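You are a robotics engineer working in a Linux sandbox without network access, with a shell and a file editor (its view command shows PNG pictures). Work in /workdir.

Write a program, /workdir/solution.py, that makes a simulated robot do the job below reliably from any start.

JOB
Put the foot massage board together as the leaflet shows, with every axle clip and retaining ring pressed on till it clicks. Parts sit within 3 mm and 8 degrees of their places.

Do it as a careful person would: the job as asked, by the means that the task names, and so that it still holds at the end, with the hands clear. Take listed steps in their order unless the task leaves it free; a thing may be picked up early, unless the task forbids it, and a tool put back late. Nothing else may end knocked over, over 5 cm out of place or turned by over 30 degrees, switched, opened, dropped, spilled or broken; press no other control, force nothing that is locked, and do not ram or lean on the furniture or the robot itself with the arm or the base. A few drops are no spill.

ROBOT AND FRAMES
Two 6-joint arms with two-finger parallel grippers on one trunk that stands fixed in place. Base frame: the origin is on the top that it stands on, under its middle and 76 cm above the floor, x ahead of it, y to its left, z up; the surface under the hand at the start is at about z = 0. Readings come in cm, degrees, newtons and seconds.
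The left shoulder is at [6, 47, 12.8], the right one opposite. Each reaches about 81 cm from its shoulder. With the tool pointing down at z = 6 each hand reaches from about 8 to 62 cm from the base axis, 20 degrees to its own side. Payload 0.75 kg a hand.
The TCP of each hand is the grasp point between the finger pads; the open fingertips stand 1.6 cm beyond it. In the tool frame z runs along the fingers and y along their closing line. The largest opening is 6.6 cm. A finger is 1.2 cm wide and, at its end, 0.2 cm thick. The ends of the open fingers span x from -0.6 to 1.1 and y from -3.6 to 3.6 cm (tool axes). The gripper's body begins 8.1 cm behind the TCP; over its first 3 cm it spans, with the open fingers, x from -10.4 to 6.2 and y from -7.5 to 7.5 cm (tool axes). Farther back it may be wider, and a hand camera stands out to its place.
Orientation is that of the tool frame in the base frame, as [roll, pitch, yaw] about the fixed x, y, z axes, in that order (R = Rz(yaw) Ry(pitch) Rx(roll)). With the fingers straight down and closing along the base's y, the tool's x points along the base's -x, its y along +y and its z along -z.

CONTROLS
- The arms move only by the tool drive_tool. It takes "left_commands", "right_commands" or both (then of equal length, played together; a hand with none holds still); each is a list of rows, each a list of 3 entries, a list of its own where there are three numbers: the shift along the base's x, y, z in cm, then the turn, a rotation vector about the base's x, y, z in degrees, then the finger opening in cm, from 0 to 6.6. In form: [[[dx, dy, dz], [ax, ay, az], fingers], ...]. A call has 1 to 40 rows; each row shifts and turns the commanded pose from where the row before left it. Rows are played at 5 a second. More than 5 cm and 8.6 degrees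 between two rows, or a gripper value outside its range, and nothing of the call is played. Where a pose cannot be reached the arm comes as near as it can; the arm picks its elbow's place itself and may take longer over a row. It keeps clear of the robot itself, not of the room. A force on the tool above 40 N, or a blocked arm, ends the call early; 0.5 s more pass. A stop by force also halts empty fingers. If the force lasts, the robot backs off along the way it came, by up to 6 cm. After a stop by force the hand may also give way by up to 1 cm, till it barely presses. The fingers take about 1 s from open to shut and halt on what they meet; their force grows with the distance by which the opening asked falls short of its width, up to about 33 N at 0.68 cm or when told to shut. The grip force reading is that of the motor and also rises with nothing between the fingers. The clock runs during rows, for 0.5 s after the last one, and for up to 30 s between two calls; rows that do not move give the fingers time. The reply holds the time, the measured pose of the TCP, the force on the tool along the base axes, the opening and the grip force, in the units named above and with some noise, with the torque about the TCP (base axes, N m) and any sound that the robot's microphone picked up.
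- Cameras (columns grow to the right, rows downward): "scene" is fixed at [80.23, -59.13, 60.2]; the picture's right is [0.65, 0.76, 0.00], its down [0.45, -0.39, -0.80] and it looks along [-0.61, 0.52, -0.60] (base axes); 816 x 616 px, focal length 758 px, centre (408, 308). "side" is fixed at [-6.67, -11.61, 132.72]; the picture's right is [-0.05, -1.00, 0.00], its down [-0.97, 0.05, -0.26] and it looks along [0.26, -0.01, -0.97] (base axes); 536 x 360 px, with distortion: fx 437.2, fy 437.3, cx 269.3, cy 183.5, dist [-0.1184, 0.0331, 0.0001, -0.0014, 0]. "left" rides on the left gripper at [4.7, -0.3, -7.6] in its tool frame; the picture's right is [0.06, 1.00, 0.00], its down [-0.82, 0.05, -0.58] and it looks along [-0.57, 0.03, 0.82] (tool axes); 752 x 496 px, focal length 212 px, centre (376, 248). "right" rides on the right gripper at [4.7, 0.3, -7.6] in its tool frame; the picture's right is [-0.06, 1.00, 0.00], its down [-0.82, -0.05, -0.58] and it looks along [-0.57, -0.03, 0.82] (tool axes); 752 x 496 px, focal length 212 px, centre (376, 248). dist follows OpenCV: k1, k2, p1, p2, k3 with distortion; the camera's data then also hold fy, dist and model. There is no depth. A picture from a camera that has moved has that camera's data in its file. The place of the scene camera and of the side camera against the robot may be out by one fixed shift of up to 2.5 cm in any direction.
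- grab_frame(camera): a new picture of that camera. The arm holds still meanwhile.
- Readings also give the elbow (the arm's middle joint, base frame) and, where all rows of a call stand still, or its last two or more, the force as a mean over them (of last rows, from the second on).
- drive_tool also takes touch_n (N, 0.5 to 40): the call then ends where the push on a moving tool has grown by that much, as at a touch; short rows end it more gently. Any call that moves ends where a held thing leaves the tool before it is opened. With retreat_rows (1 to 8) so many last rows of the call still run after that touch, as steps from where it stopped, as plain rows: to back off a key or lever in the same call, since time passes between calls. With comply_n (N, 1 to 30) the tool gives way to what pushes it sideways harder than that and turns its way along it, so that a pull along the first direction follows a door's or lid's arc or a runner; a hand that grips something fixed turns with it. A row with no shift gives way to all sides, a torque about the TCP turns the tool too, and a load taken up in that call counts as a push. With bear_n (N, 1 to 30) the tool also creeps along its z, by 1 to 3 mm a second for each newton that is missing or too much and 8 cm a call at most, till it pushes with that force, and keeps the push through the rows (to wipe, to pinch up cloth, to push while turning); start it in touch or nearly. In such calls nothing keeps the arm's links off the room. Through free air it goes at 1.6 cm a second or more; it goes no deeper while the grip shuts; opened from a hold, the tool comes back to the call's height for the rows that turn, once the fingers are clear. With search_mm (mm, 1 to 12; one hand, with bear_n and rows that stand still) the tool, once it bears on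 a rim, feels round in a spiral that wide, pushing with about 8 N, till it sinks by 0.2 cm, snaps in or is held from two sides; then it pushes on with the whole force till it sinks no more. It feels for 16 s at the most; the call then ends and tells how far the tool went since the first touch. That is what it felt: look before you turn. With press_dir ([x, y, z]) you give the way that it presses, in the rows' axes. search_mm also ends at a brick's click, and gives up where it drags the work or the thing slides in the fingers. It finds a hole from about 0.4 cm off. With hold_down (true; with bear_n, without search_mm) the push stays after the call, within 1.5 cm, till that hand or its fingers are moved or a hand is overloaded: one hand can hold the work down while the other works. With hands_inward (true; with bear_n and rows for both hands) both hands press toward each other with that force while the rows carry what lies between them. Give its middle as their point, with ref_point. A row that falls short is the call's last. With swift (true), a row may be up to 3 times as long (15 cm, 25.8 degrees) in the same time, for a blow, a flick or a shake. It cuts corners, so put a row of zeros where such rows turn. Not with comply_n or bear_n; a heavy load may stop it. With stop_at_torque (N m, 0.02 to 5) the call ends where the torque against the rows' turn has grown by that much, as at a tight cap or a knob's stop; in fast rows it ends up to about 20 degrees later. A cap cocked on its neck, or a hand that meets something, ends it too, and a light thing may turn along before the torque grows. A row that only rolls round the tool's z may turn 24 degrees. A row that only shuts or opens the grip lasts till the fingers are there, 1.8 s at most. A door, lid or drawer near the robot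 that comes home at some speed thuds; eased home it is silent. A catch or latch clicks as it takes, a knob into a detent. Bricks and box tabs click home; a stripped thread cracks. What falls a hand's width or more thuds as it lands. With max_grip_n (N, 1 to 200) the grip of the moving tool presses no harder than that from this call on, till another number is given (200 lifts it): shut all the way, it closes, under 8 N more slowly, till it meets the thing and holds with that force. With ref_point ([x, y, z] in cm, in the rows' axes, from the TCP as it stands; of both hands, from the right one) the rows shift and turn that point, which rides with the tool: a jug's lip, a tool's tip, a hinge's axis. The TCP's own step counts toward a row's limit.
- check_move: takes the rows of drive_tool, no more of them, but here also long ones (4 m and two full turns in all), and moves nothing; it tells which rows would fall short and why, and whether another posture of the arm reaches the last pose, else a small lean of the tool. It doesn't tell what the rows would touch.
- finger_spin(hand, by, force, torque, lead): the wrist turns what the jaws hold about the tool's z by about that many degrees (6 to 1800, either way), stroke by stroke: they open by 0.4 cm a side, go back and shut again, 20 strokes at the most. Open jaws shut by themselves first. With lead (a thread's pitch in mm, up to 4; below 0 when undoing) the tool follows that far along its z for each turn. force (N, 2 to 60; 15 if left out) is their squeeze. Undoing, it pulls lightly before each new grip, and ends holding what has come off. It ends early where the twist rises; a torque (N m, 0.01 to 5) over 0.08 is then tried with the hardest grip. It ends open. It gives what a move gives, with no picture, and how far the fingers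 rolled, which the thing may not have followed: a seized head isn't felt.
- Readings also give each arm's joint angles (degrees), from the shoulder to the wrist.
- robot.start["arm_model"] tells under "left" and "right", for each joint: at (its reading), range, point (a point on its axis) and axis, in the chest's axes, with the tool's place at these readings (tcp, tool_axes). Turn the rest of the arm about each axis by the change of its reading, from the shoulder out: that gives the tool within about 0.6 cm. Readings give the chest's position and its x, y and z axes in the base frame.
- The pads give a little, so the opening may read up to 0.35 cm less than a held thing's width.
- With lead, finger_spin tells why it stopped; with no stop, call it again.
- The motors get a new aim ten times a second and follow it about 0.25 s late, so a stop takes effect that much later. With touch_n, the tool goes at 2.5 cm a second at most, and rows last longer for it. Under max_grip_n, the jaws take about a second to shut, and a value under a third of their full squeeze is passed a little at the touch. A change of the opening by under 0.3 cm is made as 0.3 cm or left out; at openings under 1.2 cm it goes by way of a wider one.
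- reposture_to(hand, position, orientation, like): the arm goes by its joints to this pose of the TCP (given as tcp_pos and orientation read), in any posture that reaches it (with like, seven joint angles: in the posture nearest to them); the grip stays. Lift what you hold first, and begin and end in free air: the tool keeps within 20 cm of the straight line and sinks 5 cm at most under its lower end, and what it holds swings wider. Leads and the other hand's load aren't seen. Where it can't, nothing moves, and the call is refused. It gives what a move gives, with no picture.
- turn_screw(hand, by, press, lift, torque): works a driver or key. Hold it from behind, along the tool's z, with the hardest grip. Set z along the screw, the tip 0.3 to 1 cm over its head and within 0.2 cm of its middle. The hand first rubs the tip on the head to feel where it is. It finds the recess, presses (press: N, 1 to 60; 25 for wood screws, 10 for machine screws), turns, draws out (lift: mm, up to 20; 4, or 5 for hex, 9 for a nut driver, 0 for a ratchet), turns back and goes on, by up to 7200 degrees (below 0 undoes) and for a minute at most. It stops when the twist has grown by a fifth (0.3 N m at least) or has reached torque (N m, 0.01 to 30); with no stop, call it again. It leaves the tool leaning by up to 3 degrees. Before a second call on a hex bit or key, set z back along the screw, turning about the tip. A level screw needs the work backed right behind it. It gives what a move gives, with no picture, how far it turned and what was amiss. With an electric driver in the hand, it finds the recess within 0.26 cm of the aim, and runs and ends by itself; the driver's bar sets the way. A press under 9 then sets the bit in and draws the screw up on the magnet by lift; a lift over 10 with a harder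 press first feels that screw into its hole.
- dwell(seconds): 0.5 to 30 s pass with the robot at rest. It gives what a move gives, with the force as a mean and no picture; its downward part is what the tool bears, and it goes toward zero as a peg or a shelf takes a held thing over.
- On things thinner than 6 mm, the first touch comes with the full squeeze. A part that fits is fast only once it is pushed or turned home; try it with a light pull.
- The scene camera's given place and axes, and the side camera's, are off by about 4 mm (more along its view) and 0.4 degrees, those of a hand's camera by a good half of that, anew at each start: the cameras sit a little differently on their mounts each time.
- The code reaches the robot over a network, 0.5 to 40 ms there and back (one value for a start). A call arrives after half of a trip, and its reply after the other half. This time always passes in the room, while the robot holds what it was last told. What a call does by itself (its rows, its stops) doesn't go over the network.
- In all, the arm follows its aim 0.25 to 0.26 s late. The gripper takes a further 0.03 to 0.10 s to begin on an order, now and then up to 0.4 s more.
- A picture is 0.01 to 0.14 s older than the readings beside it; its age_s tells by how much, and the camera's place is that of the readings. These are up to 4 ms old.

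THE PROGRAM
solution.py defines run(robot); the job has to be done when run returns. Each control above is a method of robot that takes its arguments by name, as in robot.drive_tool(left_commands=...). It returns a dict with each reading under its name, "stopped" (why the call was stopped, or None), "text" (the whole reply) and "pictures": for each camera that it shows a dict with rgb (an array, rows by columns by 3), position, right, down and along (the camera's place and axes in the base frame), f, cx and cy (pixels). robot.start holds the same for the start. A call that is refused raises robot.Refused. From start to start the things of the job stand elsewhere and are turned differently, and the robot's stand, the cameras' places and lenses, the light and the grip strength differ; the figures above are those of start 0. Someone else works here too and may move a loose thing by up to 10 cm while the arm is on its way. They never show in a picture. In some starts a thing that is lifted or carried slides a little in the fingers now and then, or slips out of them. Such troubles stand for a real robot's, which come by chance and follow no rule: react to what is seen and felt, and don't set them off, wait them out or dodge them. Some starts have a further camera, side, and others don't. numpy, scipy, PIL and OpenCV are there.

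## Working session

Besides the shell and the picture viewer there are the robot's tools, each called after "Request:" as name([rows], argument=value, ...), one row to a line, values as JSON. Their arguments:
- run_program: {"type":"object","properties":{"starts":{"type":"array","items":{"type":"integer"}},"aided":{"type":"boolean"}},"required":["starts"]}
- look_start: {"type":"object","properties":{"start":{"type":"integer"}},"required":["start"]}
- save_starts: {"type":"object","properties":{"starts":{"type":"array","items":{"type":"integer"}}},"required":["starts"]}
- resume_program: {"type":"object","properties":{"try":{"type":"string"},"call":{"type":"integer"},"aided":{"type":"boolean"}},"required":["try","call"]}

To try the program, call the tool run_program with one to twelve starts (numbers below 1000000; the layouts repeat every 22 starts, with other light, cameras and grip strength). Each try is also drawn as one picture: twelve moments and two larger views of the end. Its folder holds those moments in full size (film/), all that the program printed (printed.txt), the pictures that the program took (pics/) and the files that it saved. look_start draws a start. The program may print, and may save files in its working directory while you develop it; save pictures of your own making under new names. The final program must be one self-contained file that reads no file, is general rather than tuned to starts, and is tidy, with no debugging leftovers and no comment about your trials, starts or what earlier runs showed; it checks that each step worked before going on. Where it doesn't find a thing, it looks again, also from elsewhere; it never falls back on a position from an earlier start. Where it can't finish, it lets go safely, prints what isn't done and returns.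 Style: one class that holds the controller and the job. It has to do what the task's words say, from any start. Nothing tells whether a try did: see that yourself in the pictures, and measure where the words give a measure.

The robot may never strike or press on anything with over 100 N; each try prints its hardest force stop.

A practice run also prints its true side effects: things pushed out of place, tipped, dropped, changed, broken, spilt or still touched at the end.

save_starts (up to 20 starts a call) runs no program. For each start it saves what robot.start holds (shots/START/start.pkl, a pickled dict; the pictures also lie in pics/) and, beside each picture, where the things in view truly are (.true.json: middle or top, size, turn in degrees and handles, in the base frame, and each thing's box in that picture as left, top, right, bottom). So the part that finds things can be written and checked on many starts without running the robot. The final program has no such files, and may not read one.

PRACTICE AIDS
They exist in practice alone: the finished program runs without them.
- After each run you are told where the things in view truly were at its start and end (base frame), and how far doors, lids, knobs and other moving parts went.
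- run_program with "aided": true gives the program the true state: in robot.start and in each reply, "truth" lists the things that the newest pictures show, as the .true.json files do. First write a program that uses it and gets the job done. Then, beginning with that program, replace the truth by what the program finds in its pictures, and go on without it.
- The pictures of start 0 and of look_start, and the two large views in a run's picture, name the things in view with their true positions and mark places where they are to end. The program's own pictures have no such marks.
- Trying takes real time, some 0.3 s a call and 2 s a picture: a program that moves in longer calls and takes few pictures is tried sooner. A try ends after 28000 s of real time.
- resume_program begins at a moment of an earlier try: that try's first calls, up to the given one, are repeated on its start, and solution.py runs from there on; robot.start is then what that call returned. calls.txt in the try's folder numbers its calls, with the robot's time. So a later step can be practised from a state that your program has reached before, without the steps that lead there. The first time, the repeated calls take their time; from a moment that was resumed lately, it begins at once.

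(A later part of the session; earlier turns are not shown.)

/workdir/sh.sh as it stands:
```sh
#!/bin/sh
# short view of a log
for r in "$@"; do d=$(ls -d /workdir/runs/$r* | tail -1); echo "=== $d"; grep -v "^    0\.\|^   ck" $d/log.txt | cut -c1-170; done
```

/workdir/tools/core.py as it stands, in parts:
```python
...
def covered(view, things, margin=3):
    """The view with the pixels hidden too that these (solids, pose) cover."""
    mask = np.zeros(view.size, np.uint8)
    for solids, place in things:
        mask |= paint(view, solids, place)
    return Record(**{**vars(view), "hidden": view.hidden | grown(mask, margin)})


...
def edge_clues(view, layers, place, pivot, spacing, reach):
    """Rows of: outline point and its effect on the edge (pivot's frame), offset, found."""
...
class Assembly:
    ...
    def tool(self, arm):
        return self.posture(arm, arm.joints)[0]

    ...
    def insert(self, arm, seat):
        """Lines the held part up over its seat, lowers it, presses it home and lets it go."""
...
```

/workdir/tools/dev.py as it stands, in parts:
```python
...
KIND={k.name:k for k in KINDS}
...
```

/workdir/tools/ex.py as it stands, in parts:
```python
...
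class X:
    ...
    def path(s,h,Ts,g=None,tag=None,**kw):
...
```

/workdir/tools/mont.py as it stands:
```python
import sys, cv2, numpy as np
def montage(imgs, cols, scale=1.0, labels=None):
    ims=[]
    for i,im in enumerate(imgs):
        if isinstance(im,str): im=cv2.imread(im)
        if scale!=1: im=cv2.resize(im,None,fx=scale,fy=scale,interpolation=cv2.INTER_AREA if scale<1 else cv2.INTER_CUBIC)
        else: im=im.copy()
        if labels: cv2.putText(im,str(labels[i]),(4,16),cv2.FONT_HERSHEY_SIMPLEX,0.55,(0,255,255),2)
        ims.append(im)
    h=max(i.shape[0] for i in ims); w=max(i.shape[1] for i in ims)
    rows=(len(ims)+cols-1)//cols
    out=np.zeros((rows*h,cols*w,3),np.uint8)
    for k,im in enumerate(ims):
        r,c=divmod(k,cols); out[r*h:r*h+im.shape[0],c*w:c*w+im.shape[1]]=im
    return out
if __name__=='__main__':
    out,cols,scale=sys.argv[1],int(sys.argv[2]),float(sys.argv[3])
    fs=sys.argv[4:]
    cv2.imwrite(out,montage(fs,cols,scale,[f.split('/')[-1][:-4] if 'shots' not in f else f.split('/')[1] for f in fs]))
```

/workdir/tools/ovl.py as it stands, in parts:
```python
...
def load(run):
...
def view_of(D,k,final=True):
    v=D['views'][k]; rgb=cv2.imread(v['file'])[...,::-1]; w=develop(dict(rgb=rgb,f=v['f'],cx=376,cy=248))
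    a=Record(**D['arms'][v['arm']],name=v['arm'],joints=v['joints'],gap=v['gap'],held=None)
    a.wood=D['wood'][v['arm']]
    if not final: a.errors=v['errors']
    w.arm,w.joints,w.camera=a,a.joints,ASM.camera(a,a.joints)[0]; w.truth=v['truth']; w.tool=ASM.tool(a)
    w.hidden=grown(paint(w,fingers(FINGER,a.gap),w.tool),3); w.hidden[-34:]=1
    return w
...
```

```bash
cd /workdir && ./sh.sh 025_start139 | cut -c1-220 | sed -n 1,260p
```

```text
=== /workdir/runs/025_start139
mount left 0.79 n1296 h-0.05 [-0.21 -0.09  0.8 ] [ 0.02 -0.01  0.11]
  v8 board True 0.96 n375  epochs 1 dmisfit 0.9 [ 23.14 -16.68  -1.19]
mount right 0.90 n1266 h-0.03 [-0.26 -0.04  0.16] [-0.05 -0.14 -0.07]
  v19 board True 0.83 n657  epochs 1 dmisfit 10.1 
  v23 board True 0.78 n734  epochs 1 dmisfit 9.2 
errors left [-0.68  0.07 -0.14  1.9  -0.58  0.26] [ 0.21  0.09 -0.84] [-0.23 -0.04 -0.01  0.48 -0.37]
  v25 board True 0.77 n528  epochs 1 dmisfit 10.4 
errors right [ 0.3  -0.55  0.43 -0.65 -1.34 -0.78] [ 0.27  0.05 -0.09] [ 0.05  0.08 -0.16 -0.25  0.15]
stock 14 missing 0 call 64 sightings 29 epochs 1
## ribbed roller 0 t=123
 pick right [31.81 10.61  2.85] cost 1.25 lean 20 w3.7 call 64
  lower left 0.37 side [0.5 1.1 2.5 2.1 1.3 1.5 1.6 1.6] push [ 1  1  1 -1 -2  6 13 15]
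  v31 held 0.59 n173 h-0.10 [ 0.06 -0.04  0.04] [ 0.01 -0.29 -0.18] far 0.58 gap 3.66 
 insert right lean 0 call 80
  v32 held 0.63 n184 h-0.08 [ 0.06 -0.03  0.04] [ 0.02 -0.01 -0.14] far 0.57 gap 3.66 TRUE [0.08 0.35 7.  ] yaw 0 tilt 90 ERR blue [ 0.01  0.1  -0.1 ]
  v33 held 0.61 n180 h-0.08 [ 0.06 -0.04  0.05] [ 0.02 -0.08 -0.26] far 0.60 gap 3.66 TRUE [-0.1  -0.05  3.5 ] yaw 1 tilt 89 ERR blue [-0.02  0.05 -0.1 ]
  lower left 0.06 side [0.6 1.4 0.7 0.2 0.4 0.9 0.3] push [5 4 5 5 5 5 5]
  v34 seated True 0.77 n161 h-0.44 [-0.    0.   -0.01] [ 1.58  0.1  -0.01] TRUE [-0.1  -0.05  0.1 ] yaw 0 tilt 90
## fluted roller 0 t=176
 pick left [31.48 18.6   2.74] cost 4.17 lean 1 w3.7 call 96
  lower left 0.04 side [0.7 0.2 0.4 0.4 0.2 0.4] push [5 5 5 4 5 5]
  v36 held 0.84 n185 h0.01 [ 0.05  0.01 -0.07] [-0.05 -0.53  0.14] far 0.84 gap 3.63 
 lay [17.   -3.    1.85] up [0. 0. 1.] call 110
  v37 held 0.69 n151 h0.01 [ 0.06  0.02 -0.08] [-0.03 -0.68  0.11] far 0.68 gap 3.63 
  lower left 0.05 side [0.8 0.7 1.1] push [4 4 6]
 pick right [17.03 -2.89  1.85] cost 0.05 lean 0 w3.7 call 119
  lower left -0.07 side [0.5 0.4 0.4 0.  0.6 0.3 0.5] push [4 5 5 4 4 5 4]
  v39 held 0.86 n205 h-0.01 [ 0.03 -0.05 -0.02] [-0.   -0.21  0.09] far 0.87 gap 3.57 
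 insert right lean 0 call 134
  v40 held 0.87 n206 h-0.04 [ 0.03 -0.05 -0.03] [-0.   -0.15  0.06] far 0.84 gap 3.57 TRUE [-0.    0.08  6.3 ] yaw 0 tilt 89 ERR dark [ 0.09  0.1  -0.15]
  v41 held 0.75 n176 h-0.01 [ 0.03 -0.05 -0.02] [-0.02 -0.04  0.09] far 0.75 gap 3.57 TRUE [-0.1  -0.03  3.5 ] yaw 0 tilt 89 ERR dark [ 0.    0.02 -0.08]
  lower left 0.03 side [0.5 0.6 0.6 0.6 0.  0.4 0.3] push [2 4 5 4 5 4 4]
  v42 seated True 0.67 n142 h0.18 [-0.02  0.01 -0.1 ] [-0.78 -0.15 -0.08] TRUE [-0.1  -0.03  0.  ] yaw 0 tilt 90
## axle clip 0 t=259
 pick right [21.47  7.45  1.8 ] cost 2.05 lean 0 w3.1 call 151
  lower left -0.24 side [0.2 0.2 0.6 0.6 0.3 0.4] push [ 5  5  5  1  5 12]
  v44 held 0.82 n118 h-0.21 [-0.03 -0.05  0.02] [-0.23  0.45 -0.01] far 0.78 gap 2.97 
 insert right lean 1 call 164
  v45 held 0.77 n124 h-0.23 [ 0.01 -0.05 -0.  ] [0.27 0.16 0.05] far 0.80 gap 2.97 TRUE [-0.13  0.95  5.13] yaw 1 tilt 1 ERR red [-0.05  0.13 -0.03]
  v46 held 0.86 n141 h-0.20 [-0.   -0.05  0.01] [0.52 0.24 0.02] far 0.86 gap 2.97 TRUE [-0.01  0.35  2.13] yaw 1 tilt 1 ERR red [-0.01  0.11 -0.13]
  lower left 0.04 side [1.3 0.7 0.5] push [5 5 8]
  bottom TRUE [-0.1   0.05  0.13] yaw 1 tilt 1  ERR red [-0.07  0.15 -0.08]
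   [call 184] heard: snap
  press [12 16 17 19 19 24  0] moved [ 0.02 -0.02 -0.15] F [ 2.6  6.9 24.1]
## axle clip 1 t=301
 pick right [21.26 11.81  1.79] cost 2.62 lean 10 w3.1 call 188
  lower left -0.04 side [0.6 0.9 0.1 1.2 1.2 1.7 1.2] push [ 2  5  3  4  0 -1 -1]
  v49 held 0.89 n124 h-0.18 [ 0.06 -0.06 -0.08] [-0.19  0.14  0.35] far 0.89 gap 2.97 
 insert right lean 10 call 203
  v50 held 0.96 n157 h-0.13 [ 0.08 -0.05 -0.09] [0.07 0.13 0.3 ] far 0.95 gap 2.97 TRUE [-0.1  -0.56  5.53] yaw 1 tilt 1 ERR red [ 0.01  0.11 -0.11]
  v51 held 0.91 n150 h0.05 [ 0.06 -0.05 -0.05] [-0.08 -0.49  0.1 ] far 0.93 gap 2.97 TRUE [-0.01 -0.35  2.13] yaw 1 tilt 1 ERR red [ 0.    0.02 -0.09]
  lower left 0.06 side [0.7 0.4 0.5] push [6 7 8]
  bottom TRUE [-0.02 -0.05  0.23] yaw 0 tilt 2  ERR red [-0.01  0.06 -0.17]
   [call 220] heard: snap
  press [10 10 11 12 17 16 11 -5] moved [-0.   -0.06 -0.2 ] F [ 4.7  7.6 11.4]
## axle clip 2 t=344
 pick left [21.03 16.21  1.78] cost 2.52 lean 10 w3.1 call 224
  lower left 0.00 side [0.8 0.9 0.8 0.1 0.3 0.3] push [4 6 5 5 6 4]
  v54 held 0.84 n127 h-0.19 [-0.06  0.    0.14] [-0.    0.42 -0.02] far 0.82 gap 3.0 
 insert left lean 10 call 238
  v55 held 0.84 n126 h0.08 [-0.05  0.    0.17] [-0.03 -0.46  0.17] far 0.84 gap 3.0 TRUE [0.18 0.99 3.63] yaw 0 tilt 0 ERR red [ 0.07  0.   -0.17]
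  v56 held 0.89 n133 h0.09 [-0.05 -0.    0.15] [-0.04 -0.44  0.36] far 0.91 gap 3.0 TRUE [-0.    0.28  2.23] yaw 0 tilt 0 ERR red [ 0.03 -0.02 -0.15]
  lower left -0.01 side [2.3 0.6 1.1 1.1] push [ 0  1 -3 -3]
  bottom TRUE [0.   0.18 0.13] yaw 1 tilt 1  ERR red [ 0.04 -0.   -0.17]
  press [-1  4 -3 -1 10  2 10 13 19 11 13 19 23 30  0] moved [-0.    0.49 -0.23] F [  6.  -20.8  30.1]
  v58 seated False 0.71 n79 h-0.24 [-0.04  0.7  -0.  ] [-0.82  0.23  0.69] TRUE [-0.01  0.58  0.03] yaw 1 tilt 15
 !! SETBACK the axle clip does not sit in its seat call 273
  v74 board True 0.71 n471  epochs 1 dmisfit 10.1 
  v72 board True 0.90 n339  epochs 1 dmisfit 10.3 
  v69 board True 1.00 n228  epochs 1 dmisfit 10.0 
stock 10 missing 0 call 312 sightings 61 epochs 1
 pick right [ 18.53 -11.27   4.17] cost 4.27 lean 21 w3.1 call 312
  lower left -0.02 side [1.6 1.1 1.6 0.9 0.4 0.7] push [4 4 5 4 4 6]
  v78 held 0.95 n152 h-0.12 [ 0.17 -0.06 -0.33] [ 0.07 -0.05  0.04] far 0.94 gap 2.97 
 insert right lean 10 call 329
  v79 held 0.91 n146 h-0.17 [ 0.16 -0.06 -0.33] [-0.02 -0.11  0.06] far 0.88 gap 2.97 TRUE [-0.02  0.88  4.33] yaw 0 tilt 1 ERR red [ 0.03  0.01 -0.07]
  v80 held 0.97 n155 h-0.00 [ 0.17 -0.06 -0.32] [ 0.05 -0.14  0.05] far 0.96 gap 2.97 TRUE [-0.    0.28  2.13] yaw 1 tilt 1 ERR red [ 0.01  0.01 -0.03]
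  lower left 0.08 side [0.4 0.1 0.4 0.3 0.3 0.3 0.3] push [ 5  5  5 10 11 14 17]
  bottom TRUE [ 0.01 -0.02  0.03] yaw 0 tilt 1  ERR red [0.02 0.02 0.05]
   [call 344] heard: snap
  press [18 20  7] moved [-0.02 -0.07 -0.08] F [ 1.9  3.2 20. ]
## axle clip 3 t=509
 pick left [19.03 19.68  1.63] cost 11.73 lean 49 w3.1 call 348
  lower left 0.06 side [0.7 0.8 0.8 0.7 0.7 0.2 1.8 2.1 1.  1.2 0.9] push [ 6  6  6  6  4  9 10 11 12 12 15]
  v83 held 0.69 n98 h-0.02 [-0.03  0.   -0.19] [ 0.14 -0.13 -0.19] far 0.70 gap 2.97 
 lay [17.    1.    0.83] up [0. 0. 1.] call 368
 !! TEST DROP axle clip [19.3  18.37  7.48] call 370
 !! SETBACK the axle clip is not in the fingers call 372
stock 9 missing 0 call 411 sightings 76 epochs 1
 pick left [19.31 15.39  1.83] cost 24.59 lean 50 w1.4 call 411
  lower left -0.03 side [0.8 1.1 0.2 1.1 1.  0.6] push [4 5 6 5 4 6]
  v103 held 0.77 n85 h0.02 [-0.14 -0.01  0.3 ] [ 0.29  0.11 -0.6 ] far 0.76 gap 1.29 
 lay [29.   -3.    1.55] up [-1.  0.  0.] call 427
  v104 held 0.82 n91 h0.00 [-0.15  0.    0.3 ] [ 0.19  0.06 -0.78] far 0.79 gap 1.29 
  lower left 0.06 side [0.6 0.6 0.7 0.4] push [4 5 4 5]
 pick right [29.01 -2.95  1.55] cost 12.95 lean 50 w1.4 call 437
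  v105 board True 0.84 n225  epochs 1 dmisfit 11.6 
  lower left -0.10 side [1.5 1.1 1.1 0.5 0.8 0.6] push [4 2 4 4 4 3]
  v106 held 0.71 n83 h0.00 [-0.07 -0.02  0.12] [-0.03  0.78  0.27] far 0.74 gap 1.29 
 lay [25.   -3.    0.83] up [0. 0. 1.] call 451
  v107 held 0.81 n96 h-0.02 [-0.08 -0.02  0.09] [-0.29  0.29  0.2 ] far 0.83 gap 1.29 
  lower left 0.18 side [0.3 0.7 1.3 2.1 1.5 1.2 1.2 1.2 1.2] push [ 5  4  6  4 -1 -1 10 14 15]
 pick right [25.04 -2.86  0.83] cost 2.01 lean 10 w3.1 call 467
  lower left -0.09 side [1.  0.1 0.5 0.4 0.5 0.5 0.8] push [5 5 4 4 4 5 4]
  v109 held 0.77 n120 h-0.18 [ 0.04 -0.03 -0.05] [ 0.25 -0.27  0.11] far 0.76 gap 2.97 
 insert right lean 10 call 481
  v110 held 0.87 n139 h-0.04 [ 0.06 -0.01 -0.09] [ 0.28 -0.05  0.09] far 0.84 gap 2.97 TRUE [ 0.21 -0.62  4.93] yaw 1 tilt 0 ERR red [ 0.01 -0.06  0.02]
  v111 held 0.89 n140 h0.02 [ 0.06 -0.01 -0.09] [ 0.34 -0.29  0.05] far 0.93 gap 2.97 TRUE [-0.01 -0.23  1.93] yaw 1 tilt 0 ERR red [-0.02 -0.09  0.06]
  lower left 0.11 side [0.9 0.1 0.2 0.3] push [ 5  6 10 17]
  bottom TRUE [ 0.09 -0.02  0.03] yaw 1 tilt 1  ERR red [ 0.03 -0.07  0.1 ]
   [call 498] heard: snap
  press [20 21  4] moved [-0.01 -0.06 -0.08] F [ 2.9  2.4 20.7]
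## large steel ball 0 t=762
 pick right [ 21.23 -32.67   2.66] cost 0.03 lean 0 w3.6 call 502
  lower left 0.01 side [0.8 0.7 0.7 0.6 0.8 0.3] push [8 6 6 6 6 6]
  v114 held  gap 3.48 
 insert right lean 0 call 515
  v115 held  gap 3.48 TRUE [-0.02 -0.17  3.6 ] yaw -75 tilt 1 ERR steel [ 0.06 -0.04  0.06]
  v116 held  gap 3.48 TRUE [-0.02 -0.07  1.8 ] yaw -74 tilt 1 ERR steel [ 0.1  -0.02  0.1 ]
  lower left 0.09 side [0.4 0.3 0.3 0.4 0.3] push [ 3  9 12 13 16]
  v117 seated True glint 234 TRUE [0.07 0.03 0.  ] yaw -77 tilt 5
## large steel ball 1 t=794
 pick right [ 21.2  -45.11   2.68] cost 0.61 lean 19 w3.6 call 530
  lower left 0.03 side [0.6 1.2 0.6 1.1 0.6 0.6] push [7 6 5 7 7 7]
  v119 held  gap 3.48 
 insert right lean 0 call 543
  v120 held  gap 3.48 TRUE [0.03 0.05 3.6 ] yaw -75 tilt 19 ERR steel [-0.15 -0.05  0.03]
  v121 board False 0.59 n344  epochs 1 dmisfit 0.0 
 !! SETBACK the board is not where it was call 550
 insert right lean 0 call 552
  v123 held  gap 3.48 TRUE [-0.06 -0.05  4.  ] yaw -60 tilt 20 ERR steel [-0.11 -0.07 -0.  ]
  v124 board False 0.60 n333  epochs 1 dmisfit 0.0 
 !! SETBACK the board is not where it was call 558
 insert right lean 0 call 560
  v126 board False 0.60 n432  epochs 1 dmisfit 0.0 
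 !! SETBACK the board is not where it was call 564
 lay [17.  -1.   1.8] up [0. 0. 1.] call 566
  v128 held  gap 3.48 
  lower left 0.19 side [0.7 0.6 1.  1.  0.9] push [ 3  2  9 12 14]
 pick right [17.05 -0.91  1.8 ] cost 0.38 lean 12 w3.6 call 579
  lower left -0.02 side [0.3 0.7 0.8 0.5 0.9 0.4 0.6] push [2 3 5 2 5 4 6]
  v130 held  gap 3.48 
 insert right lean 0 call 593
  v131 board False 0.60 n396  epochs 1 dmisfit 0.0 
 !! SETBACK the board is not where it was call 597
 insert right lean 0 call 599
  v133 held  gap 3.48 TRUE [0.13 0.06 4.  ] yaw 86 tilt 15 ERR steel [-0.03 -0.12 -0.08]
  v134 held  gap 3.48 TRUE [0.03 0.05 1.7 ] yaw 87 tilt 15 ERR steel [-0.01 -0.06 -0.13]
  lower left 0.08 side [0.5 1.  1.2] push [ 4  3 12]
  v135 seated True glint 74 TRUE [0.13 0.06 0.  ] yaw 88 tilt 21
## small steel ball 0 t=909
 pick right [ 21.18 -38.92   2.28] cost 0.02 lean 0 w2.8 call 612
  lower left 0.02 side [0.7 1.  0.2 1.  0.4 0.5] push [7 7 6 6 7 7]
  v137 held  gap 2.67 
 insert right lean 0 call 625
  v138 board True 0.65 n283  epochs 1 dmisfit 9.9 
  v138 held  gap 2.67 TRUE [0.13 0.13 3.8 ] yaw -60 tilt 0 ERR steel [ 0.   -0.12  0.01]
  v139 held  gap 2.67 TRUE [ 0.13 -0.07  1.7 ] yaw -60 tilt 1 ERR steel [ 0.02 -0.1   0.09]
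  lower left 0.11 side [0.3] push [15]
  v140 board True 0.70 n354  epochs 1 dmisfit 13.2 
  v140 seated True glint 110 TRUE [0.13 0.03 0.  ] yaw -60 tilt 1
## small steel ball 1 t=943
 pick right [ 28.67 -38.91   2.29] cost 0.03 lean 0 w2.8 call 639
  lower left 0.01 side [0.3 0.3 0.7 0.3 0.3 0.5] push [5 3 6 6 5 6]
  v142 held  gap 2.67 
 insert right lean 0 call 652
  v143 held  gap 2.67 TRUE [ 0.08 -0.04  3.5 ] yaw -60 tilt 1 ERR steel [-0.01  0.06  0.05]
  v144 held  gap 2.67 TRUE [-0.12  0.05  1.8 ] yaw -59 tilt 0 ERR steel [-0.02  0.05  0.06]
  lower left 0.05 side [0.3 0.6] push [ 4 11]
  v145 seated True glint 132 TRUE [0.08 0.06 0.  ] yaw -60 tilt 0
## large retaining ring 0 t=974
 pick right [ 28.69 -33.3    1.64] cost 0.06 lean 2 w5.1 call 663
  lower left 0.03 side [0.6 0.5 0.6 0.5 0.2 0.4] push [6 6 5 6 6 8]
  v147 held 0.97 n290 h-0.24 [ 0.11 -0.02 -0.24] [-0.62 -0.62  0.14] far 0.97 gap 4.98 
 insert right lean 1 call 676
 !! TEST DROP large retaining ring [ 29.36 -28.59  10.4 ] call 678
 !! SETBACK the large retaining ring is not in the fingers call 680
stock 4 missing 0 call 720 sightings 111 epochs 1
 pick right [ 30.05 -28.18   1.47] cost 0.27 lean 1 w5.1 call 720
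  lower left 0.03 side [0.5 0.7 0.5 0.7 0.3 0.1] push [5 6 6 8 6 5]
  v167 held 0.94 n251 h-0.09 [ 0.15 -0.   -0.18] [ 0.06 -0.46  0.25] far 0.96 gap 4.89 
 insert right lean 9 call 734
  v168 held 0.93 n208 h-0.25 [ 0.17 -0.   -0.15] [ 0.01 -0.51  0.11] far 0.92 gap 4.89 TRUE [ 0.18 -0.07  3.53] yaw -77 tilt 2 ERR orange [-0.01 -0.03  0.  ]
  v169 held 0.90 n217 h-0.26 [ 0.2  -0.   -0.17] [ 0.25 -1.    0.09] far 0.91 gap 4.89 TRUE [-0.03  0.13  1.53] yaw -77 tilt 2 ERR orange [-0.07  0.02 -0.  ]
  lower left 0.17 side [0.1 0.1 0.3 0.5] push [ 5  6 14 20]
   [call 744] heard: snap
  press [21  9] moved [-0.03 -0.06 -0.06] F [ 1.5  0.3 21. ]
## large retaining ring 1 t=1098
 pick right [ 39.15 -45.8    1.71] cost 0.06 lean 2 w5.1 call 748
  lower left 0.01 side [0.1 0.3 0.8 0.2 0.4 0.5] push [6 6 4 6 5 5]
  v171 held 0.94 n280 h-0.27 [ 0.11 -0.01 -0.21] [ 0.01 -0.13  0.16] far 0.95 gap 4.98 
 insert right lean 0 call 761
  v172 board True 0.75 n234  epochs 2 dmisfit 27.9 [ 21.93 -17.48  -1.58]
  v172 held 0.93 n233 h-0.20 [ 0.13  0.01 -0.23] [ 0.03 -0.49  0.08] far 0.92 gap 4.98 TRUE [ 0.14 -0.04  3.73] yaw -81 tilt 1 ERR orange [-0.17 -0.04 -0.16]
  v173 board False 0.68 n247  epochs 2 dmisfit 0.0 
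 !! SETBACK the board is not where it was call 767
 insert right lean 0 call 769
  v175 board True 0.89 n179  epochs 2 dmisfit 12.8 
  v175 held 0.87 n193 h-0.16 [ 0.13 -0.   -0.25] [ 0.   -0.35  0.12] far 0.89 gap 4.98 TRUE [0.03 0.15 3.63] yaw -36 tilt 1 ERR orange [-0.13 -0.06 -0.14]
  v176 board True 0.92 n194  epochs 3 dmisfit 14.9 [ 21.88 -17.52  -1.61]
  v176 held 0.86 n218 h-0.18 [ 0.16 -0.01 -0.26] [ 0.45 -0.91  0.13] far 0.86 gap 4.98 TRUE [0.03 0.15 1.73] yaw -36 tilt 2 ERR orange [-0.09 -0.06 -0.12]
  lower left 0.08 side [0.3 0.2 0.4 0.4] push [ 5  6  9 10]
   [call 782] heard: snap
  press [11 14 18 15  2] moved [-0.01 -0.03 -0.13] F [ 4.8  2.7 15.3]
## small retaining ring 0 t=1148
 pick right [ 36.39 -35.38   1.69] cost 0.05 lean 3 w4.3 call 786
  lower left 0.16 side [0.3 0.8 0.2 1.  0.6 0.4 0.3] push [ 6  6  6  6  6 12 17]
  v178 held 0.93 n224 h-0.24 [ 0.01 -0.02 -0.37] [-0.46 -1.14 -0.1 ] far 0.93 gap 4.17 
 insert right lean 1 call 801
 !! TEST DROP small retaining ring [ 36.59 -35.29   7.92] call 803
 !! SETBACK the small retaining ring is not in the fingers call 805
stock 2 missing 0 call 845 sightings 124 epochs 3
 pick right [ 36.32 -35.36   1.71] cost 0.17 lean 3 w4.3 call 845
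  lower left 0.08 side [1.4 0.6 0.7 0.3 0.3 0.1 0.2 0.4] push [ 5  5  5  5  5 10 14 16]
  v198 held 0.91 n220 h-0.21 [ 0.09 -0.01 -0.32] [ 0.37 -0.34 -0.01] far 0.89 gap 4.11 
 insert right lean 0 call 863
  v199 board True 0.67 n225  epochs 4 dmisfit 18.4 [ 21.96 -17.51  -1.63]
  v199 held 0.82 n159 h-0.06 [ 0.13  0.   -0.39] [ 0.23  0.17 -0.03] far 0.82 gap 4.11 TRUE [0.13 0.03 3.93] yaw 89 tilt 1 ERR green [-0.13 -0.02 -0.11]
  v200 board False 0.66 n250  epochs 4 dmisfit 0.0 
 !! SETBACK the board is not where it was call 869
 insert right lean 0 call 871
  v202 held 0.74 n134 h-0.04 [ 0.12 -0.   -0.37] [0.47 0.59 0.05] far 0.74 gap 4.11 TRUE [-0.07  0.02  3.73] yaw 13 tilt 1 ERR green [-0.07  0.03 -0.11]
  v203 held 0.68 n143 h0.02 [ 0.15 -0.   -0.41] [ 0.35 -0.26 -0.07] far 0.66 gap 4.11 TRUE [0.13 0.03 1.63] yaw 13 tilt 1 ERR green [-0.07  0.03 -0.  ]
   [call 881] heard: snap
  lower left 0.10 side [0.1 0.4 0.4 0.3] push [ 6 12 13 15]
  press [9] moved [-0.    0.   -0.01] F [-1.7 -1.8  9.2]
## small retaining ring 1 t=1292
 pick right [ 28.26 -45.55   1.6 ] cost 0.35 lean 9 w4.3 call 885
  lower left 0.11 side [0.7 0.5 0.2 0.3 1.1 1.4 1.3] push [ 6  7  6  7  7 13 15]
  v205 held 0.90 n223 h-0.28 [ 0.09 -0.01 -0.27] [-0.01  0.3  -0.09] far 0.92 gap 4.17 
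 insert right lean 10 call 900
  v206 held 0.89 n195 h-0.16 [ 0.09 -0.01 -0.27] [0.09 0.43 0.02] far 0.87 gap 4.17 TRUE [0.17 0.06 3.23] yaw -58 tilt 1 ERR green [-0.   -0.03 -0.12]
  v207 held 0.81 n169 h-0.06 [ 0.07 -0.01 -0.24] [0.17 0.26 0.07] far 0.82 gap 4.17 TRUE [0.08 0.06 1.73] yaw -58 tilt 0 ERR green [ 0.01 -0.03 -0.09]
  lower left 0.12 side [0.3 0.1 0.2 0.4] push [ 3 11 13 15]
  press [18 19 22 20 27 27 26 35  3] moved [-0.01 -0.   -0.14] F [ 4.9  8.9 35. ]
  v208 seated True 0.65 n113 h0.09 [ 0.01  0.14 -0.  ] [-2.36  0.34 -0.68] TRUE [-0.02  0.06  0.23] yaw -56 tilt 0
 press_home call 923
  lower left 0.29 side [0.3 0.7 0.8 0.8] push [ 6  6 12 18]
   [call 933] heard: snap
  press [21 21  9] moved [-0.03 -0.06 -0.09] F [ 4.5  4.3 20.7]
END calls 937 mounted 14 cpu 74
```

```bash
cd /workdir && cat /tmp/v.py tools/ovl.py /tmp/f.py; python /tmp/v.py 025_start139 121 126 173 200
```

```text
import sys; sys.path.insert(0,'/workdir/tools')
from ovl import *
run=sys.argv[1]; D=load(run); ims=[]
for k in map(int,sys.argv[2:]):
    w=view_of(D,k,False); v=D['views'][k]; im=cv2.resize(canvas(w),None,fx=2,fy=2,interpolation=cv2.INTER_CUBIC)
    if v['board'] is not None:
        B=v['board']; f=fit([covered(w,[(KIND[v['held'][0]].solids,w.tool@v['held'][1])] if v['held'] else [])],BOARD,B,w.camera,[.3]*3+[.6*DEG]*3,(6,4,2,2),3.)
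        print(k,fs(f)); wire(im,w,FITTINGS+PLATE,f.pose,(0,255,0),2)
    if v['held']: wire(im,w,KIND[v['held'][0]].solids,w.tool@v['held'][1],(255,255,0),2)
    ims.append(im[100:850,250:1250])
cv2.imwrite('/workdir/view/a.png',np.hstack(ims) if len(ims)<3 else np.vstack([np.hstack(ims[i:i+2]) for i in range(0,len(ims)-1,2)]))
import sys,pickle,glob; sys.path.insert(0,'/workdir/tools')
from dev import *
from mont import montage
ASM=Assembly.__new__(Assembly)
def load(run):
    D=pickle.load(open(f'/workdir/runs/{run}/dev.pkl','rb'))
    fs=[f for f in sorted(glob.glob(f'/workdir/runs/{run}/pics/*.png')) if '/000_' not in f]
    fs.sort(key=lambda f:int(f.split('/')[-1].split('_')[0]))
    for v,f in zip(D['views'],fs): v['file']=f
    D['wood']={n:D['arms'][n]['wood'] if D['arms'][n].get('wood') is not None else wood_colour([Record(rgb=cv2.imread(v['file'])[...,::-1].astype(np.float32)) for v in [v for v in D['views'] if v['arm']==n][:13]]) for n in('left','right') if any(v['arm']==n for v in D['views'])}
    for a in D['arms'].values(): a.pop('wood',None); a['errors']=np.r_[a['errors'],0,0][:14]
    for v in D['views']: v['errors']=np.r_[v['errors'],0,0][:14]
    return D
def view_of(D,k,final=True):
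    v=D['views'][k]; rgb=cv2.imread(v['file'])[...,::-1]; w=develop(dict(rgb=rgb,f=v['f'],cx=376,cy=248))
    a=Record(**D['arms'][v['arm']],name=v['arm'],joints=v['joints'],gap=v['gap'],held=None)
    a.wood=D['wood'][v['arm']]
    if not final: a.errors=v['errors']
    w.arm,w.joints,w.camera=a,a.joints,ASM.camera(a,a.joints)[0]; w.truth=v['truth']; w.tool=ASM.tool(a)
    w.hidden=grown(paint(w,fingers(FINGER,a.gap),w.tool),3); w.hidden[-34:]=1
    return w
def canvas(w,gamma=.8): return np.ascontiguousarray((255*(w.rgb/255)**gamma).astype(np.uint8)[...,::-1])
def wire(im,w,solids,T,col=(0,255,0),k=1,o=(0,0)):
    for body in silhouette(w,solids,T):
        for ring in body: cv2.polylines(im,[np.round(((project(w,ring)-o+.5)*k-.5)*8).astype(np.int32)],True,col,1,cv2.LINE_AA,3)
    return im
def zoom(w,P,half,size=360,gamma=.8):
    c=project(w,apply(inv(w.camera),np.array(P,float))[0]); d=norm(w.camera[:3,3]-P); r=max(8,int(half*w.f/d*1.15)); o=np.round(c).astype(int)-r
    im=cv2.copyMakeBorder(canvas(w,gamma),400,400,400,400,cv2.BORDER_CONSTANT)[o[1]+400:o[1]+400+2*r,o[0]+400:o[0]+400+2*r]
    return cv2.resize(im,(size,size),interpolation=cv2.INTER_CUBIC),size/(2*r),o
import sys; sys.path.insert(0,'/workdir/tools')
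from ovl import *
import dev; dev.log=lambda *a:None
def setup(run):
    D=load(run); s=Dev.resume(None,f'/workdir/runs/{run}/ck_0_0.pkl')
    V=[view_of(D,k,True) for k,v in enumerate(D['views']) if v['tag'] in('sweep','study') and v['n']<s.robot.n+1]
    for v in V: v.gap=v.arm.gap; v.arm=s.arms[v.arm.name=='right']; s.update(v)
    return s,V
def foot(s,views):
    known=[(p.kind.solids,p.pose) for p in s.loose]+[(FITTINGS+PLATE,s.board)]; clear=[]
    for view in views:
        masked, wood = covered(view, known, 4).hidden, signs(view, "wood") > 0
        free = np.uint8((cv2.blur(np.float32(wood), (3, 3)) > .5) | (masked > view.hidden))
        clear.append(np.float32(cv2.erode(free, np.ones((3, 3)))))
    def filled(height):
        points = grid(.8, height)
        return sum(look_up(view, image, points) * (nearness(view, points) > .004) for view, image in zip(views, clear)) < .9
    return filled,clear
if __name__=='__main__':
    s,V=setup('024_start112'); filled,clear=foot(s,V)
    im=np.hstack([np.uint8(filled(h))[::-1,::-1][20:,120:]*255 for h in(.5,1,2,3,5,8,12)]); im=cv2.cvtColor(cv2.resize(im,None,fx=3,fy=3,interpolation=cv2.INTER_NEAREST),cv2.COLOR_GRAY2BGR)
    P=np.array([18.5,-50,0]); ks=sorted(range(len(V)),key=lambda k:norm(V[k].camera[:3,3]-P))[:4]; row=[]
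    for k in ks:
        c=canvas(V[k]); c[(clear[k]==0)&(np.indices(c.shape[:2]).sum(0)%3==0)]=(255,0,255); cv2.circle(c,tuple(project(V[k],apply(inv(V[k].camera),P)[0]).astype(int)),4,(0,255,0),1); row.append(c)
    out=np.vstack([np.hstack(row[:2]),np.hstack(row[2:])]); pad=np.zeros((im.shape[0],out.shape[1],3),np.uint8); pad[:,:im.shape[1]]=im[:,:out.shape[1]]
    cv2.imwrite('/workdir/view/a.png',np.vstack([pad,out]))
121 0.45 n354 h-0.11 [-0.07  0.02 -0.05] [-0.26 -0.09 -0.09]
126 0.49 n439 h-0.13 [-0.07  0.06 -0.02] [-0.21 -0.13 -0.17]
173 0.36 n259 h0.71 [ 0.38  0.27 -0.07] [ 1.03 -1.35 -0.82]
200 0.35 n294 h-0.29 [-0.04 -0.17 -0.06] [-0.4  -0.02 -0.01]
```

View /workdir/view/a.png

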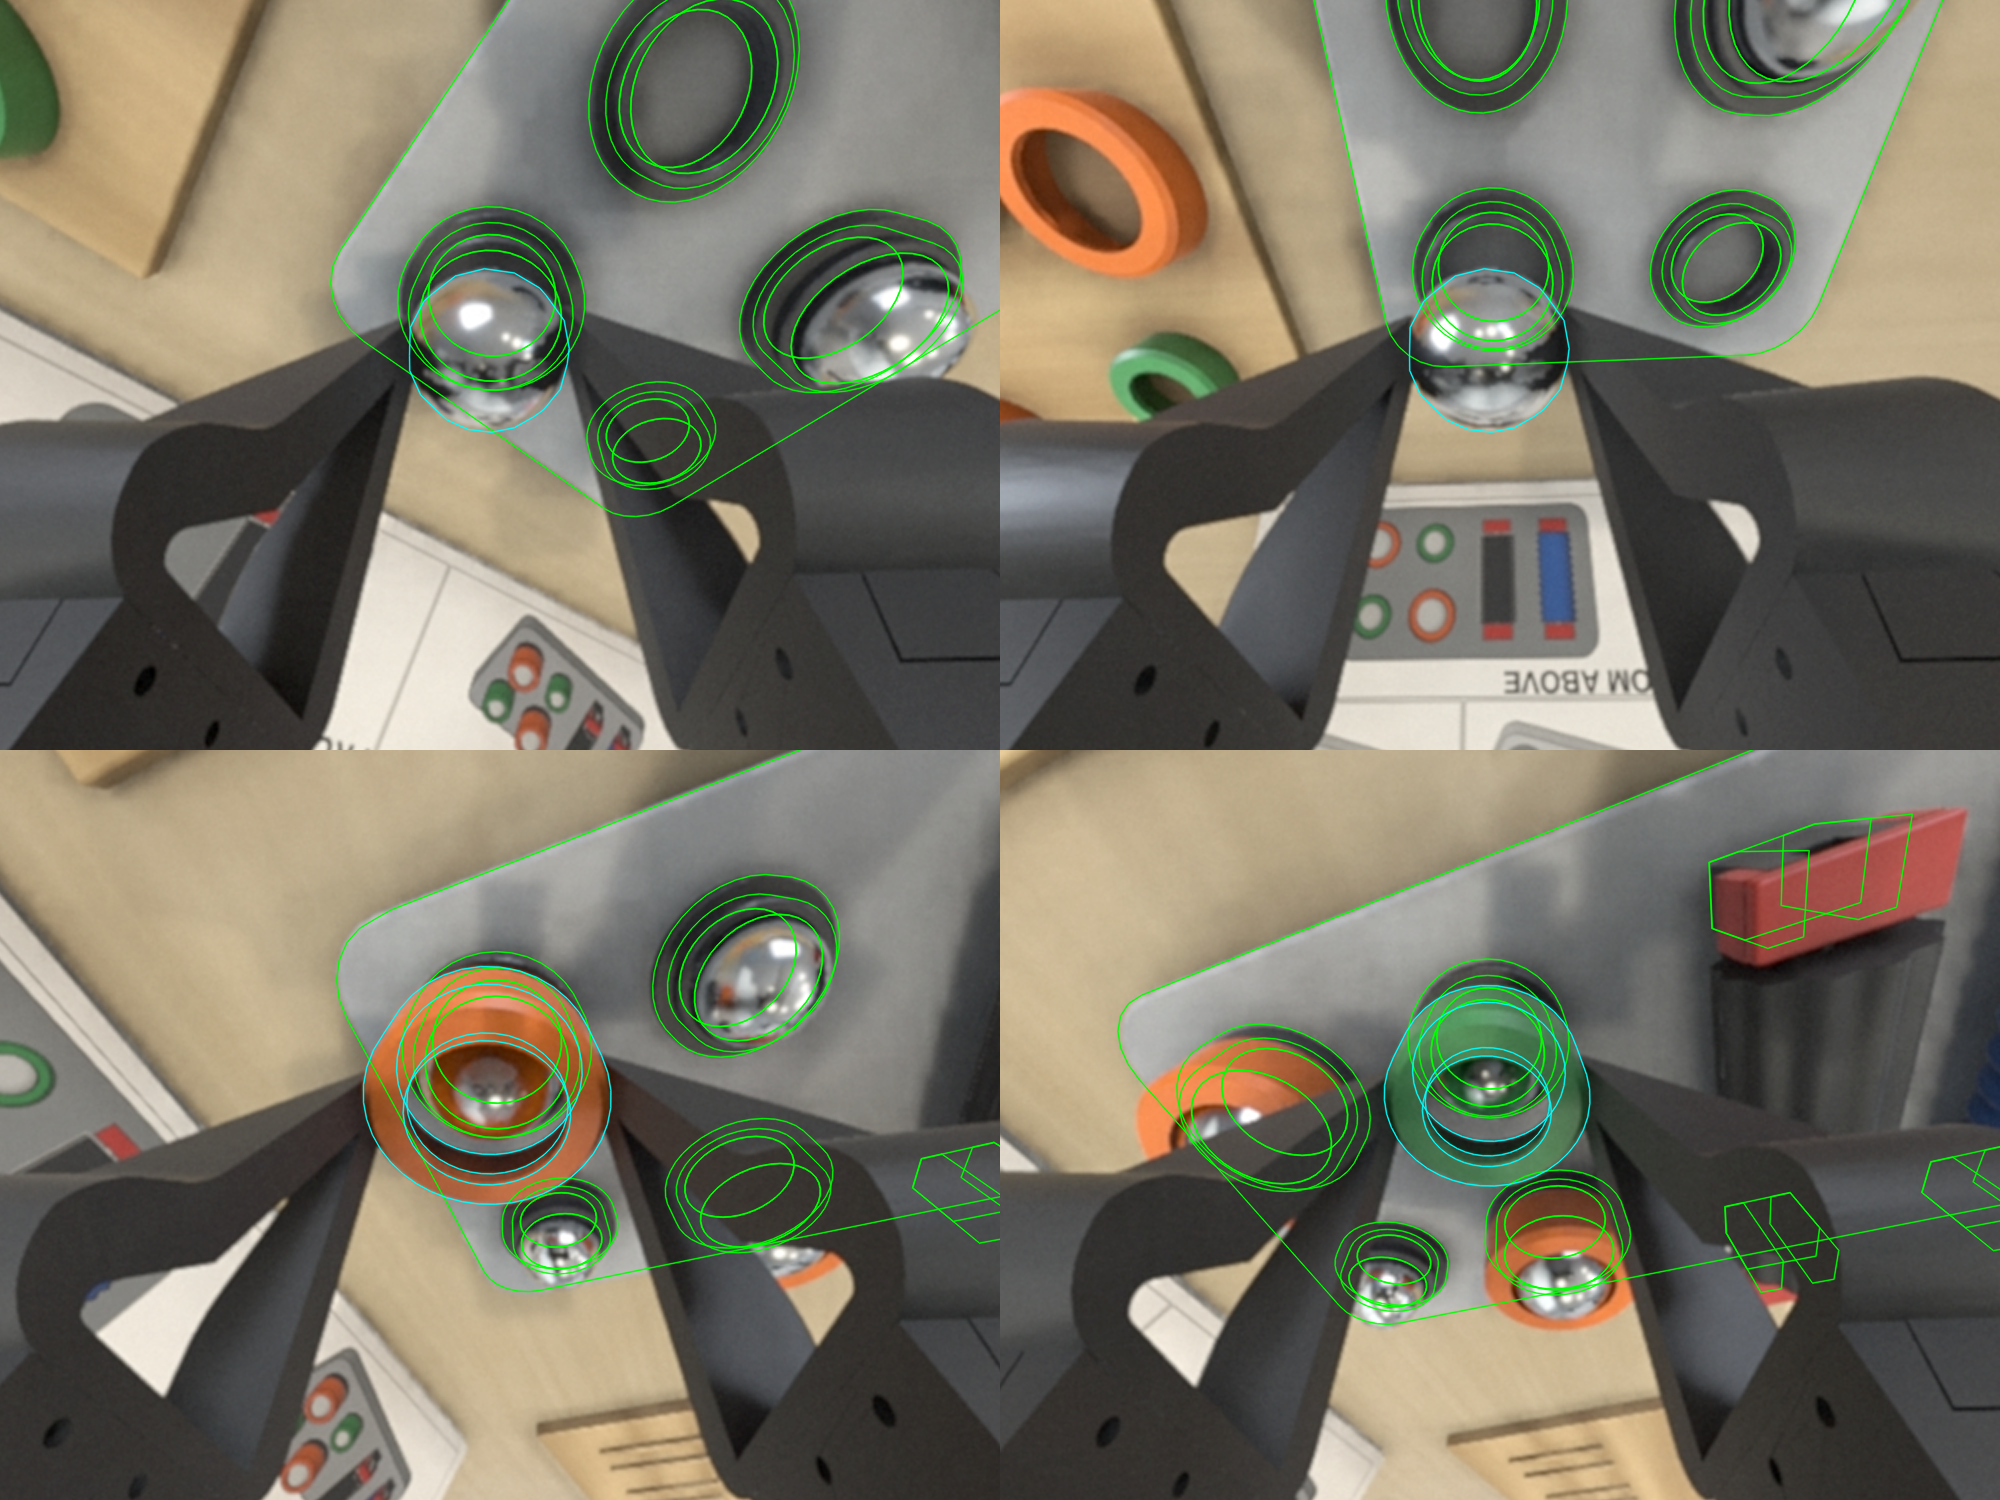

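```bash
cd /workdir && for d in runs/024* runs/025*; do echo $d $(grep -c "board is not where" $d/log.txt) epochs $(grep -o "epochs [0-9]*" $d/log.txt | tail -1) setbacks $(grep -c SETBACK $d/log.txt); done
cat > /tmp/b1.py <<'E'
import sys; sys.path.insert(0,'/workdir/tools')
from ovl import *
import glob,os
runs=sys.argv[1:]
for run in runs:
    D=load(run); R=[]
    for k,v in enumerate(D['views']):
        if v['tag']!='insert' or v['board'] is None or not v['held']: continue
        w=view_of(D,k,False); B=v['board']
        seen=covered(w,[(KIND[v['held'][0]].solids,w.tool@v['held'][1])]+[(KIND[n].solids,B@KIND[n].seats[i]) for n,i in v['mounted']])
        f=fit([seen],BOARD,B,w.camera,[.3]*3+[.6*DEG]*3,(6,4,2,2),3.)
        if not f.edges: continue
        cd=edge_clues(seen,BOARD[:1],f.pose,w.camera,3.,2); ca=edge_clues(seen,BOARD,f.pose,w.camera,3.,2); cg=ca[len(cd):]
        def st(c): 
            ok=c[:,7]>0
            return len(c),ok.mean() if len(c) else 0,np.median(c[ok,6]) if ok.any() else 0,(abs(c[ok,6]-f.halo)<.8).mean() if ok.any() else 0
        R.append((k,f.score,f.edges,f.halo,*st(cd),*st(cg)))
    R=np.array(R); print(run,'n',len(R),'score pct',np.percentile(R[:,1],[0,10,50]),'dark n/found/off/in',np.median(R[:,4:8],0),'grey',np.median(R[:,8:],0))
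    for r in R[R[:,1]<.68]: print('    ',r)
E
python /tmp/b1.py 025_start139 024_start110 024_start112 024_start115 024_start119 024_start123 024_start125 024_start126 024_start127 024_start128 024_start3
```

```text
runs/024_start110 0 epochs epochs 1 setbacks 0
runs/024_start112 0 epochs epochs 2 setbacks 3
runs/024_start115 0 epochs epochs 2 setbacks 1
runs/024_start119 0 epochs epochs 3 setbacks 5
runs/024_start123 1 epochs epochs 3 setbacks 1
runs/024_start125 0 epochs epochs 5 setbacks 0
runs/024_start126 0 epochs epochs 2 setbacks 1
runs/024_start127 0 epochs epochs 1 setbacks 0
runs/024_start128 0 epochs epochs 6 setbacks 0
runs/024_start3 0 epochs epochs 1 setbacks 0
runs/025_start130 0 epochs epochs 3 setbacks 4
runs/025_start131 0 epochs epochs 3 setbacks 3
runs/025_start133 0 epochs epochs 2 setbacks 5
runs/025_start135 0 epochs epochs 18 setbacks 10
runs/025_start139 6 epochs epochs 4 setbacks 10
runs/025_start140 0 epochs epochs 8 setbacks 12
runs/025_start143 0 epochs epochs 28 setbacks 10
runs/025_start144 0 epochs epochs 4 setbacks 4
025_start139 n 46 score pct [0.58 0.63 0.8 ] dark n/found/off/in [292.5    0.76  -0.32   0.89] grey [156.5    1.    -0.05   1.  ]
     [115.     0.67 508.    -0.16 631.     0.62  -0.22   0.97 128.     1.    -0.07   1.  ]
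     [120.     0.63 329.    -0.15 407.     0.62  -0.33   0.85 118.     1.     0.19   0.99]
     [121.     0.58 334.    -0.13 450.     0.62  -0.28   0.79 127.     1.     0.11   0.94]
     [123.     0.66 356.    -0.09 401.     0.64  -0.3    0.84 142.     1.     0.25   0.97]
     [124.     0.6  338.    -0.17 427.     0.57  -0.39   0.87 132.     1.     0.15   0.95]
     [126.     0.6  435.    -0.14 576.     0.54  -0.21   0.92 148.     1.     0.02   1.  ]
     [131.     0.6  395.    -0.2  521.     0.53  -0.29   0.93 141.     1.    -0.06   1.  ]
     [138.     0.65 283.    -0.16 281.     0.67  -0.47   0.68 156.     1.    -0.02   1.  ]
     [139.     0.64 282.    -0.21 286.     0.66  -0.64   0.65 157.     1.    -0.04   1.  ]
     [199.     0.67 225.     0.24 149.     0.6    0.02   0.71 173.     1.     0.29   0.91]
     [200.     0.64 244.    -0.25 206.     0.56  -0.48   0.7  176.     0.95  -0.19   1.  ]
024_start110 n 28 score pct [0.8  0.84 0.91] dark n/found/off/in [338.5    0.92  -0.06   0.98] grey [165.     1.    -0.02   0.99]
024_start112 n 30 score pct [0.77 0.8  0.89] dark n/found/off/in [343.5    0.92  -0.08   0.97] grey [168.     1.     0.02   0.98]
024_start115 n 30 score pct [0.72 0.75 0.82] dark n/found/off/in [319.5    0.85  -0.21   0.93] grey [175.     1.     0.01   0.99]
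024_start119 n 32 score pct [0.69 0.79 0.87] dark n/found/off/in [361.5    0.9   -0.27   0.97] grey [178.5    1.    -0.1    0.99]
024_start123 n 30 score pct [0.58 0.75 0.86] dark n/found/off/in [317.     0.9   -0.02   0.95] grey [139.5    1.     0.03   0.99]
     [ 86.     0.58 218.     0.25 237.     0.78   0.12   0.68 143.     1.     0.74   0.66]
024_start125 n 28 score pct [0.78 0.8  0.87] dark n/found/off/in [313.5    0.91  -0.08   0.95] grey [169.5    1.     0.01   0.98]
024_start126 n 28 score pct [0.74 0.8  0.92] dark n/found/off/in [316.5    0.92  -0.08   0.98] grey [167.     1.     0.06   0.99]
024_start127 n 28 score pct [0.76 0.78 0.9 ] dark n/found/off/in [381.     0.93  -0.02   0.97] grey [162.     1.     0.02   0.97]
024_start128 n 28 score pct [0.73 0.77 0.89] dark n/found/off/in [365.     0.88  -0.05   0.93] grey [179.     1.     0.08   1.  ]
024_start3 n 28 score pct [0.67 0.78 0.88] dark n/found/off/in [327.     0.92  -0.01   0.99] grey [168.     1.     0.02   0.98]
     [ 50.     0.67 355.    -1.31 353.     0.99  -1.37   0.77 172.     0.62  -1.02   0.77]
```

```bash
cd /workdir && grep -n "board\|SETBACK" runs/024_start123/log.txt | cut -c1-150; python - <<'E'
import sys; sys.path.insert(0,'/workdir/tools')
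from ovl import *
import glob,os
for d in sorted(glob.glob('runs/024*')+glob.glob('runs/025*')):
    D=pickle.load(open(d+'/dev.pkl','rb')); last=None
    for k,v in enumerate(D['views']):
        b=[t for t in (v['truth'] or []) if t['name']=='massage board']
        if not b: continue
        p=np.r_[b[0]['centre'][:2],b[0]['yaw']]
        if last is not None and (norm(p[:2]-last[:2])>.15 or abs(p[2]-last[2])>1): print(d,k,v['tag'],'call',v['n'],last,'->',p)
        last=p
E
```

```text
2:  v8 board True 0.89 n468  epochs 1 dmisfit 1.0 [ 28.12 -10.8   16.89]
24:  v30 board True 0.93 n112  epochs 1 dmisfit 10.1 
84:  v57 board True 0.87 n549  epochs 1 dmisfit 11.6 
86:  v58 board True 0.87 n709  epochs 1 dmisfit 9.3 
125:  v75 board True 0.88 n135  epochs 2 dmisfit 9.9 [ 27.06 -11.23  16.01]
147:  v84 board True 1.00 n108  epochs 3 dmisfit 13.2 [ 27.11 -11.14  15.62]
151:  v86 board False 0.55 n209  epochs 3 dmisfit 0.0 
152:  v87 board True 1.00 n174  epochs 3 dmisfit 9.6 
153: !! SETBACK the board is not where it was call 441
163:  v90 board True 0.89 n157  epochs 3 dmisfit 10.3 
runs/024_start119 205 pick call 912 [  29.4  -15.5 -164. ] -> [  29.   -16.2 -164. ]
runs/024_start119 206 insert call 914 [  29.   -16.2 -164. ] -> [  28.6  -16.2 -164. ]
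```

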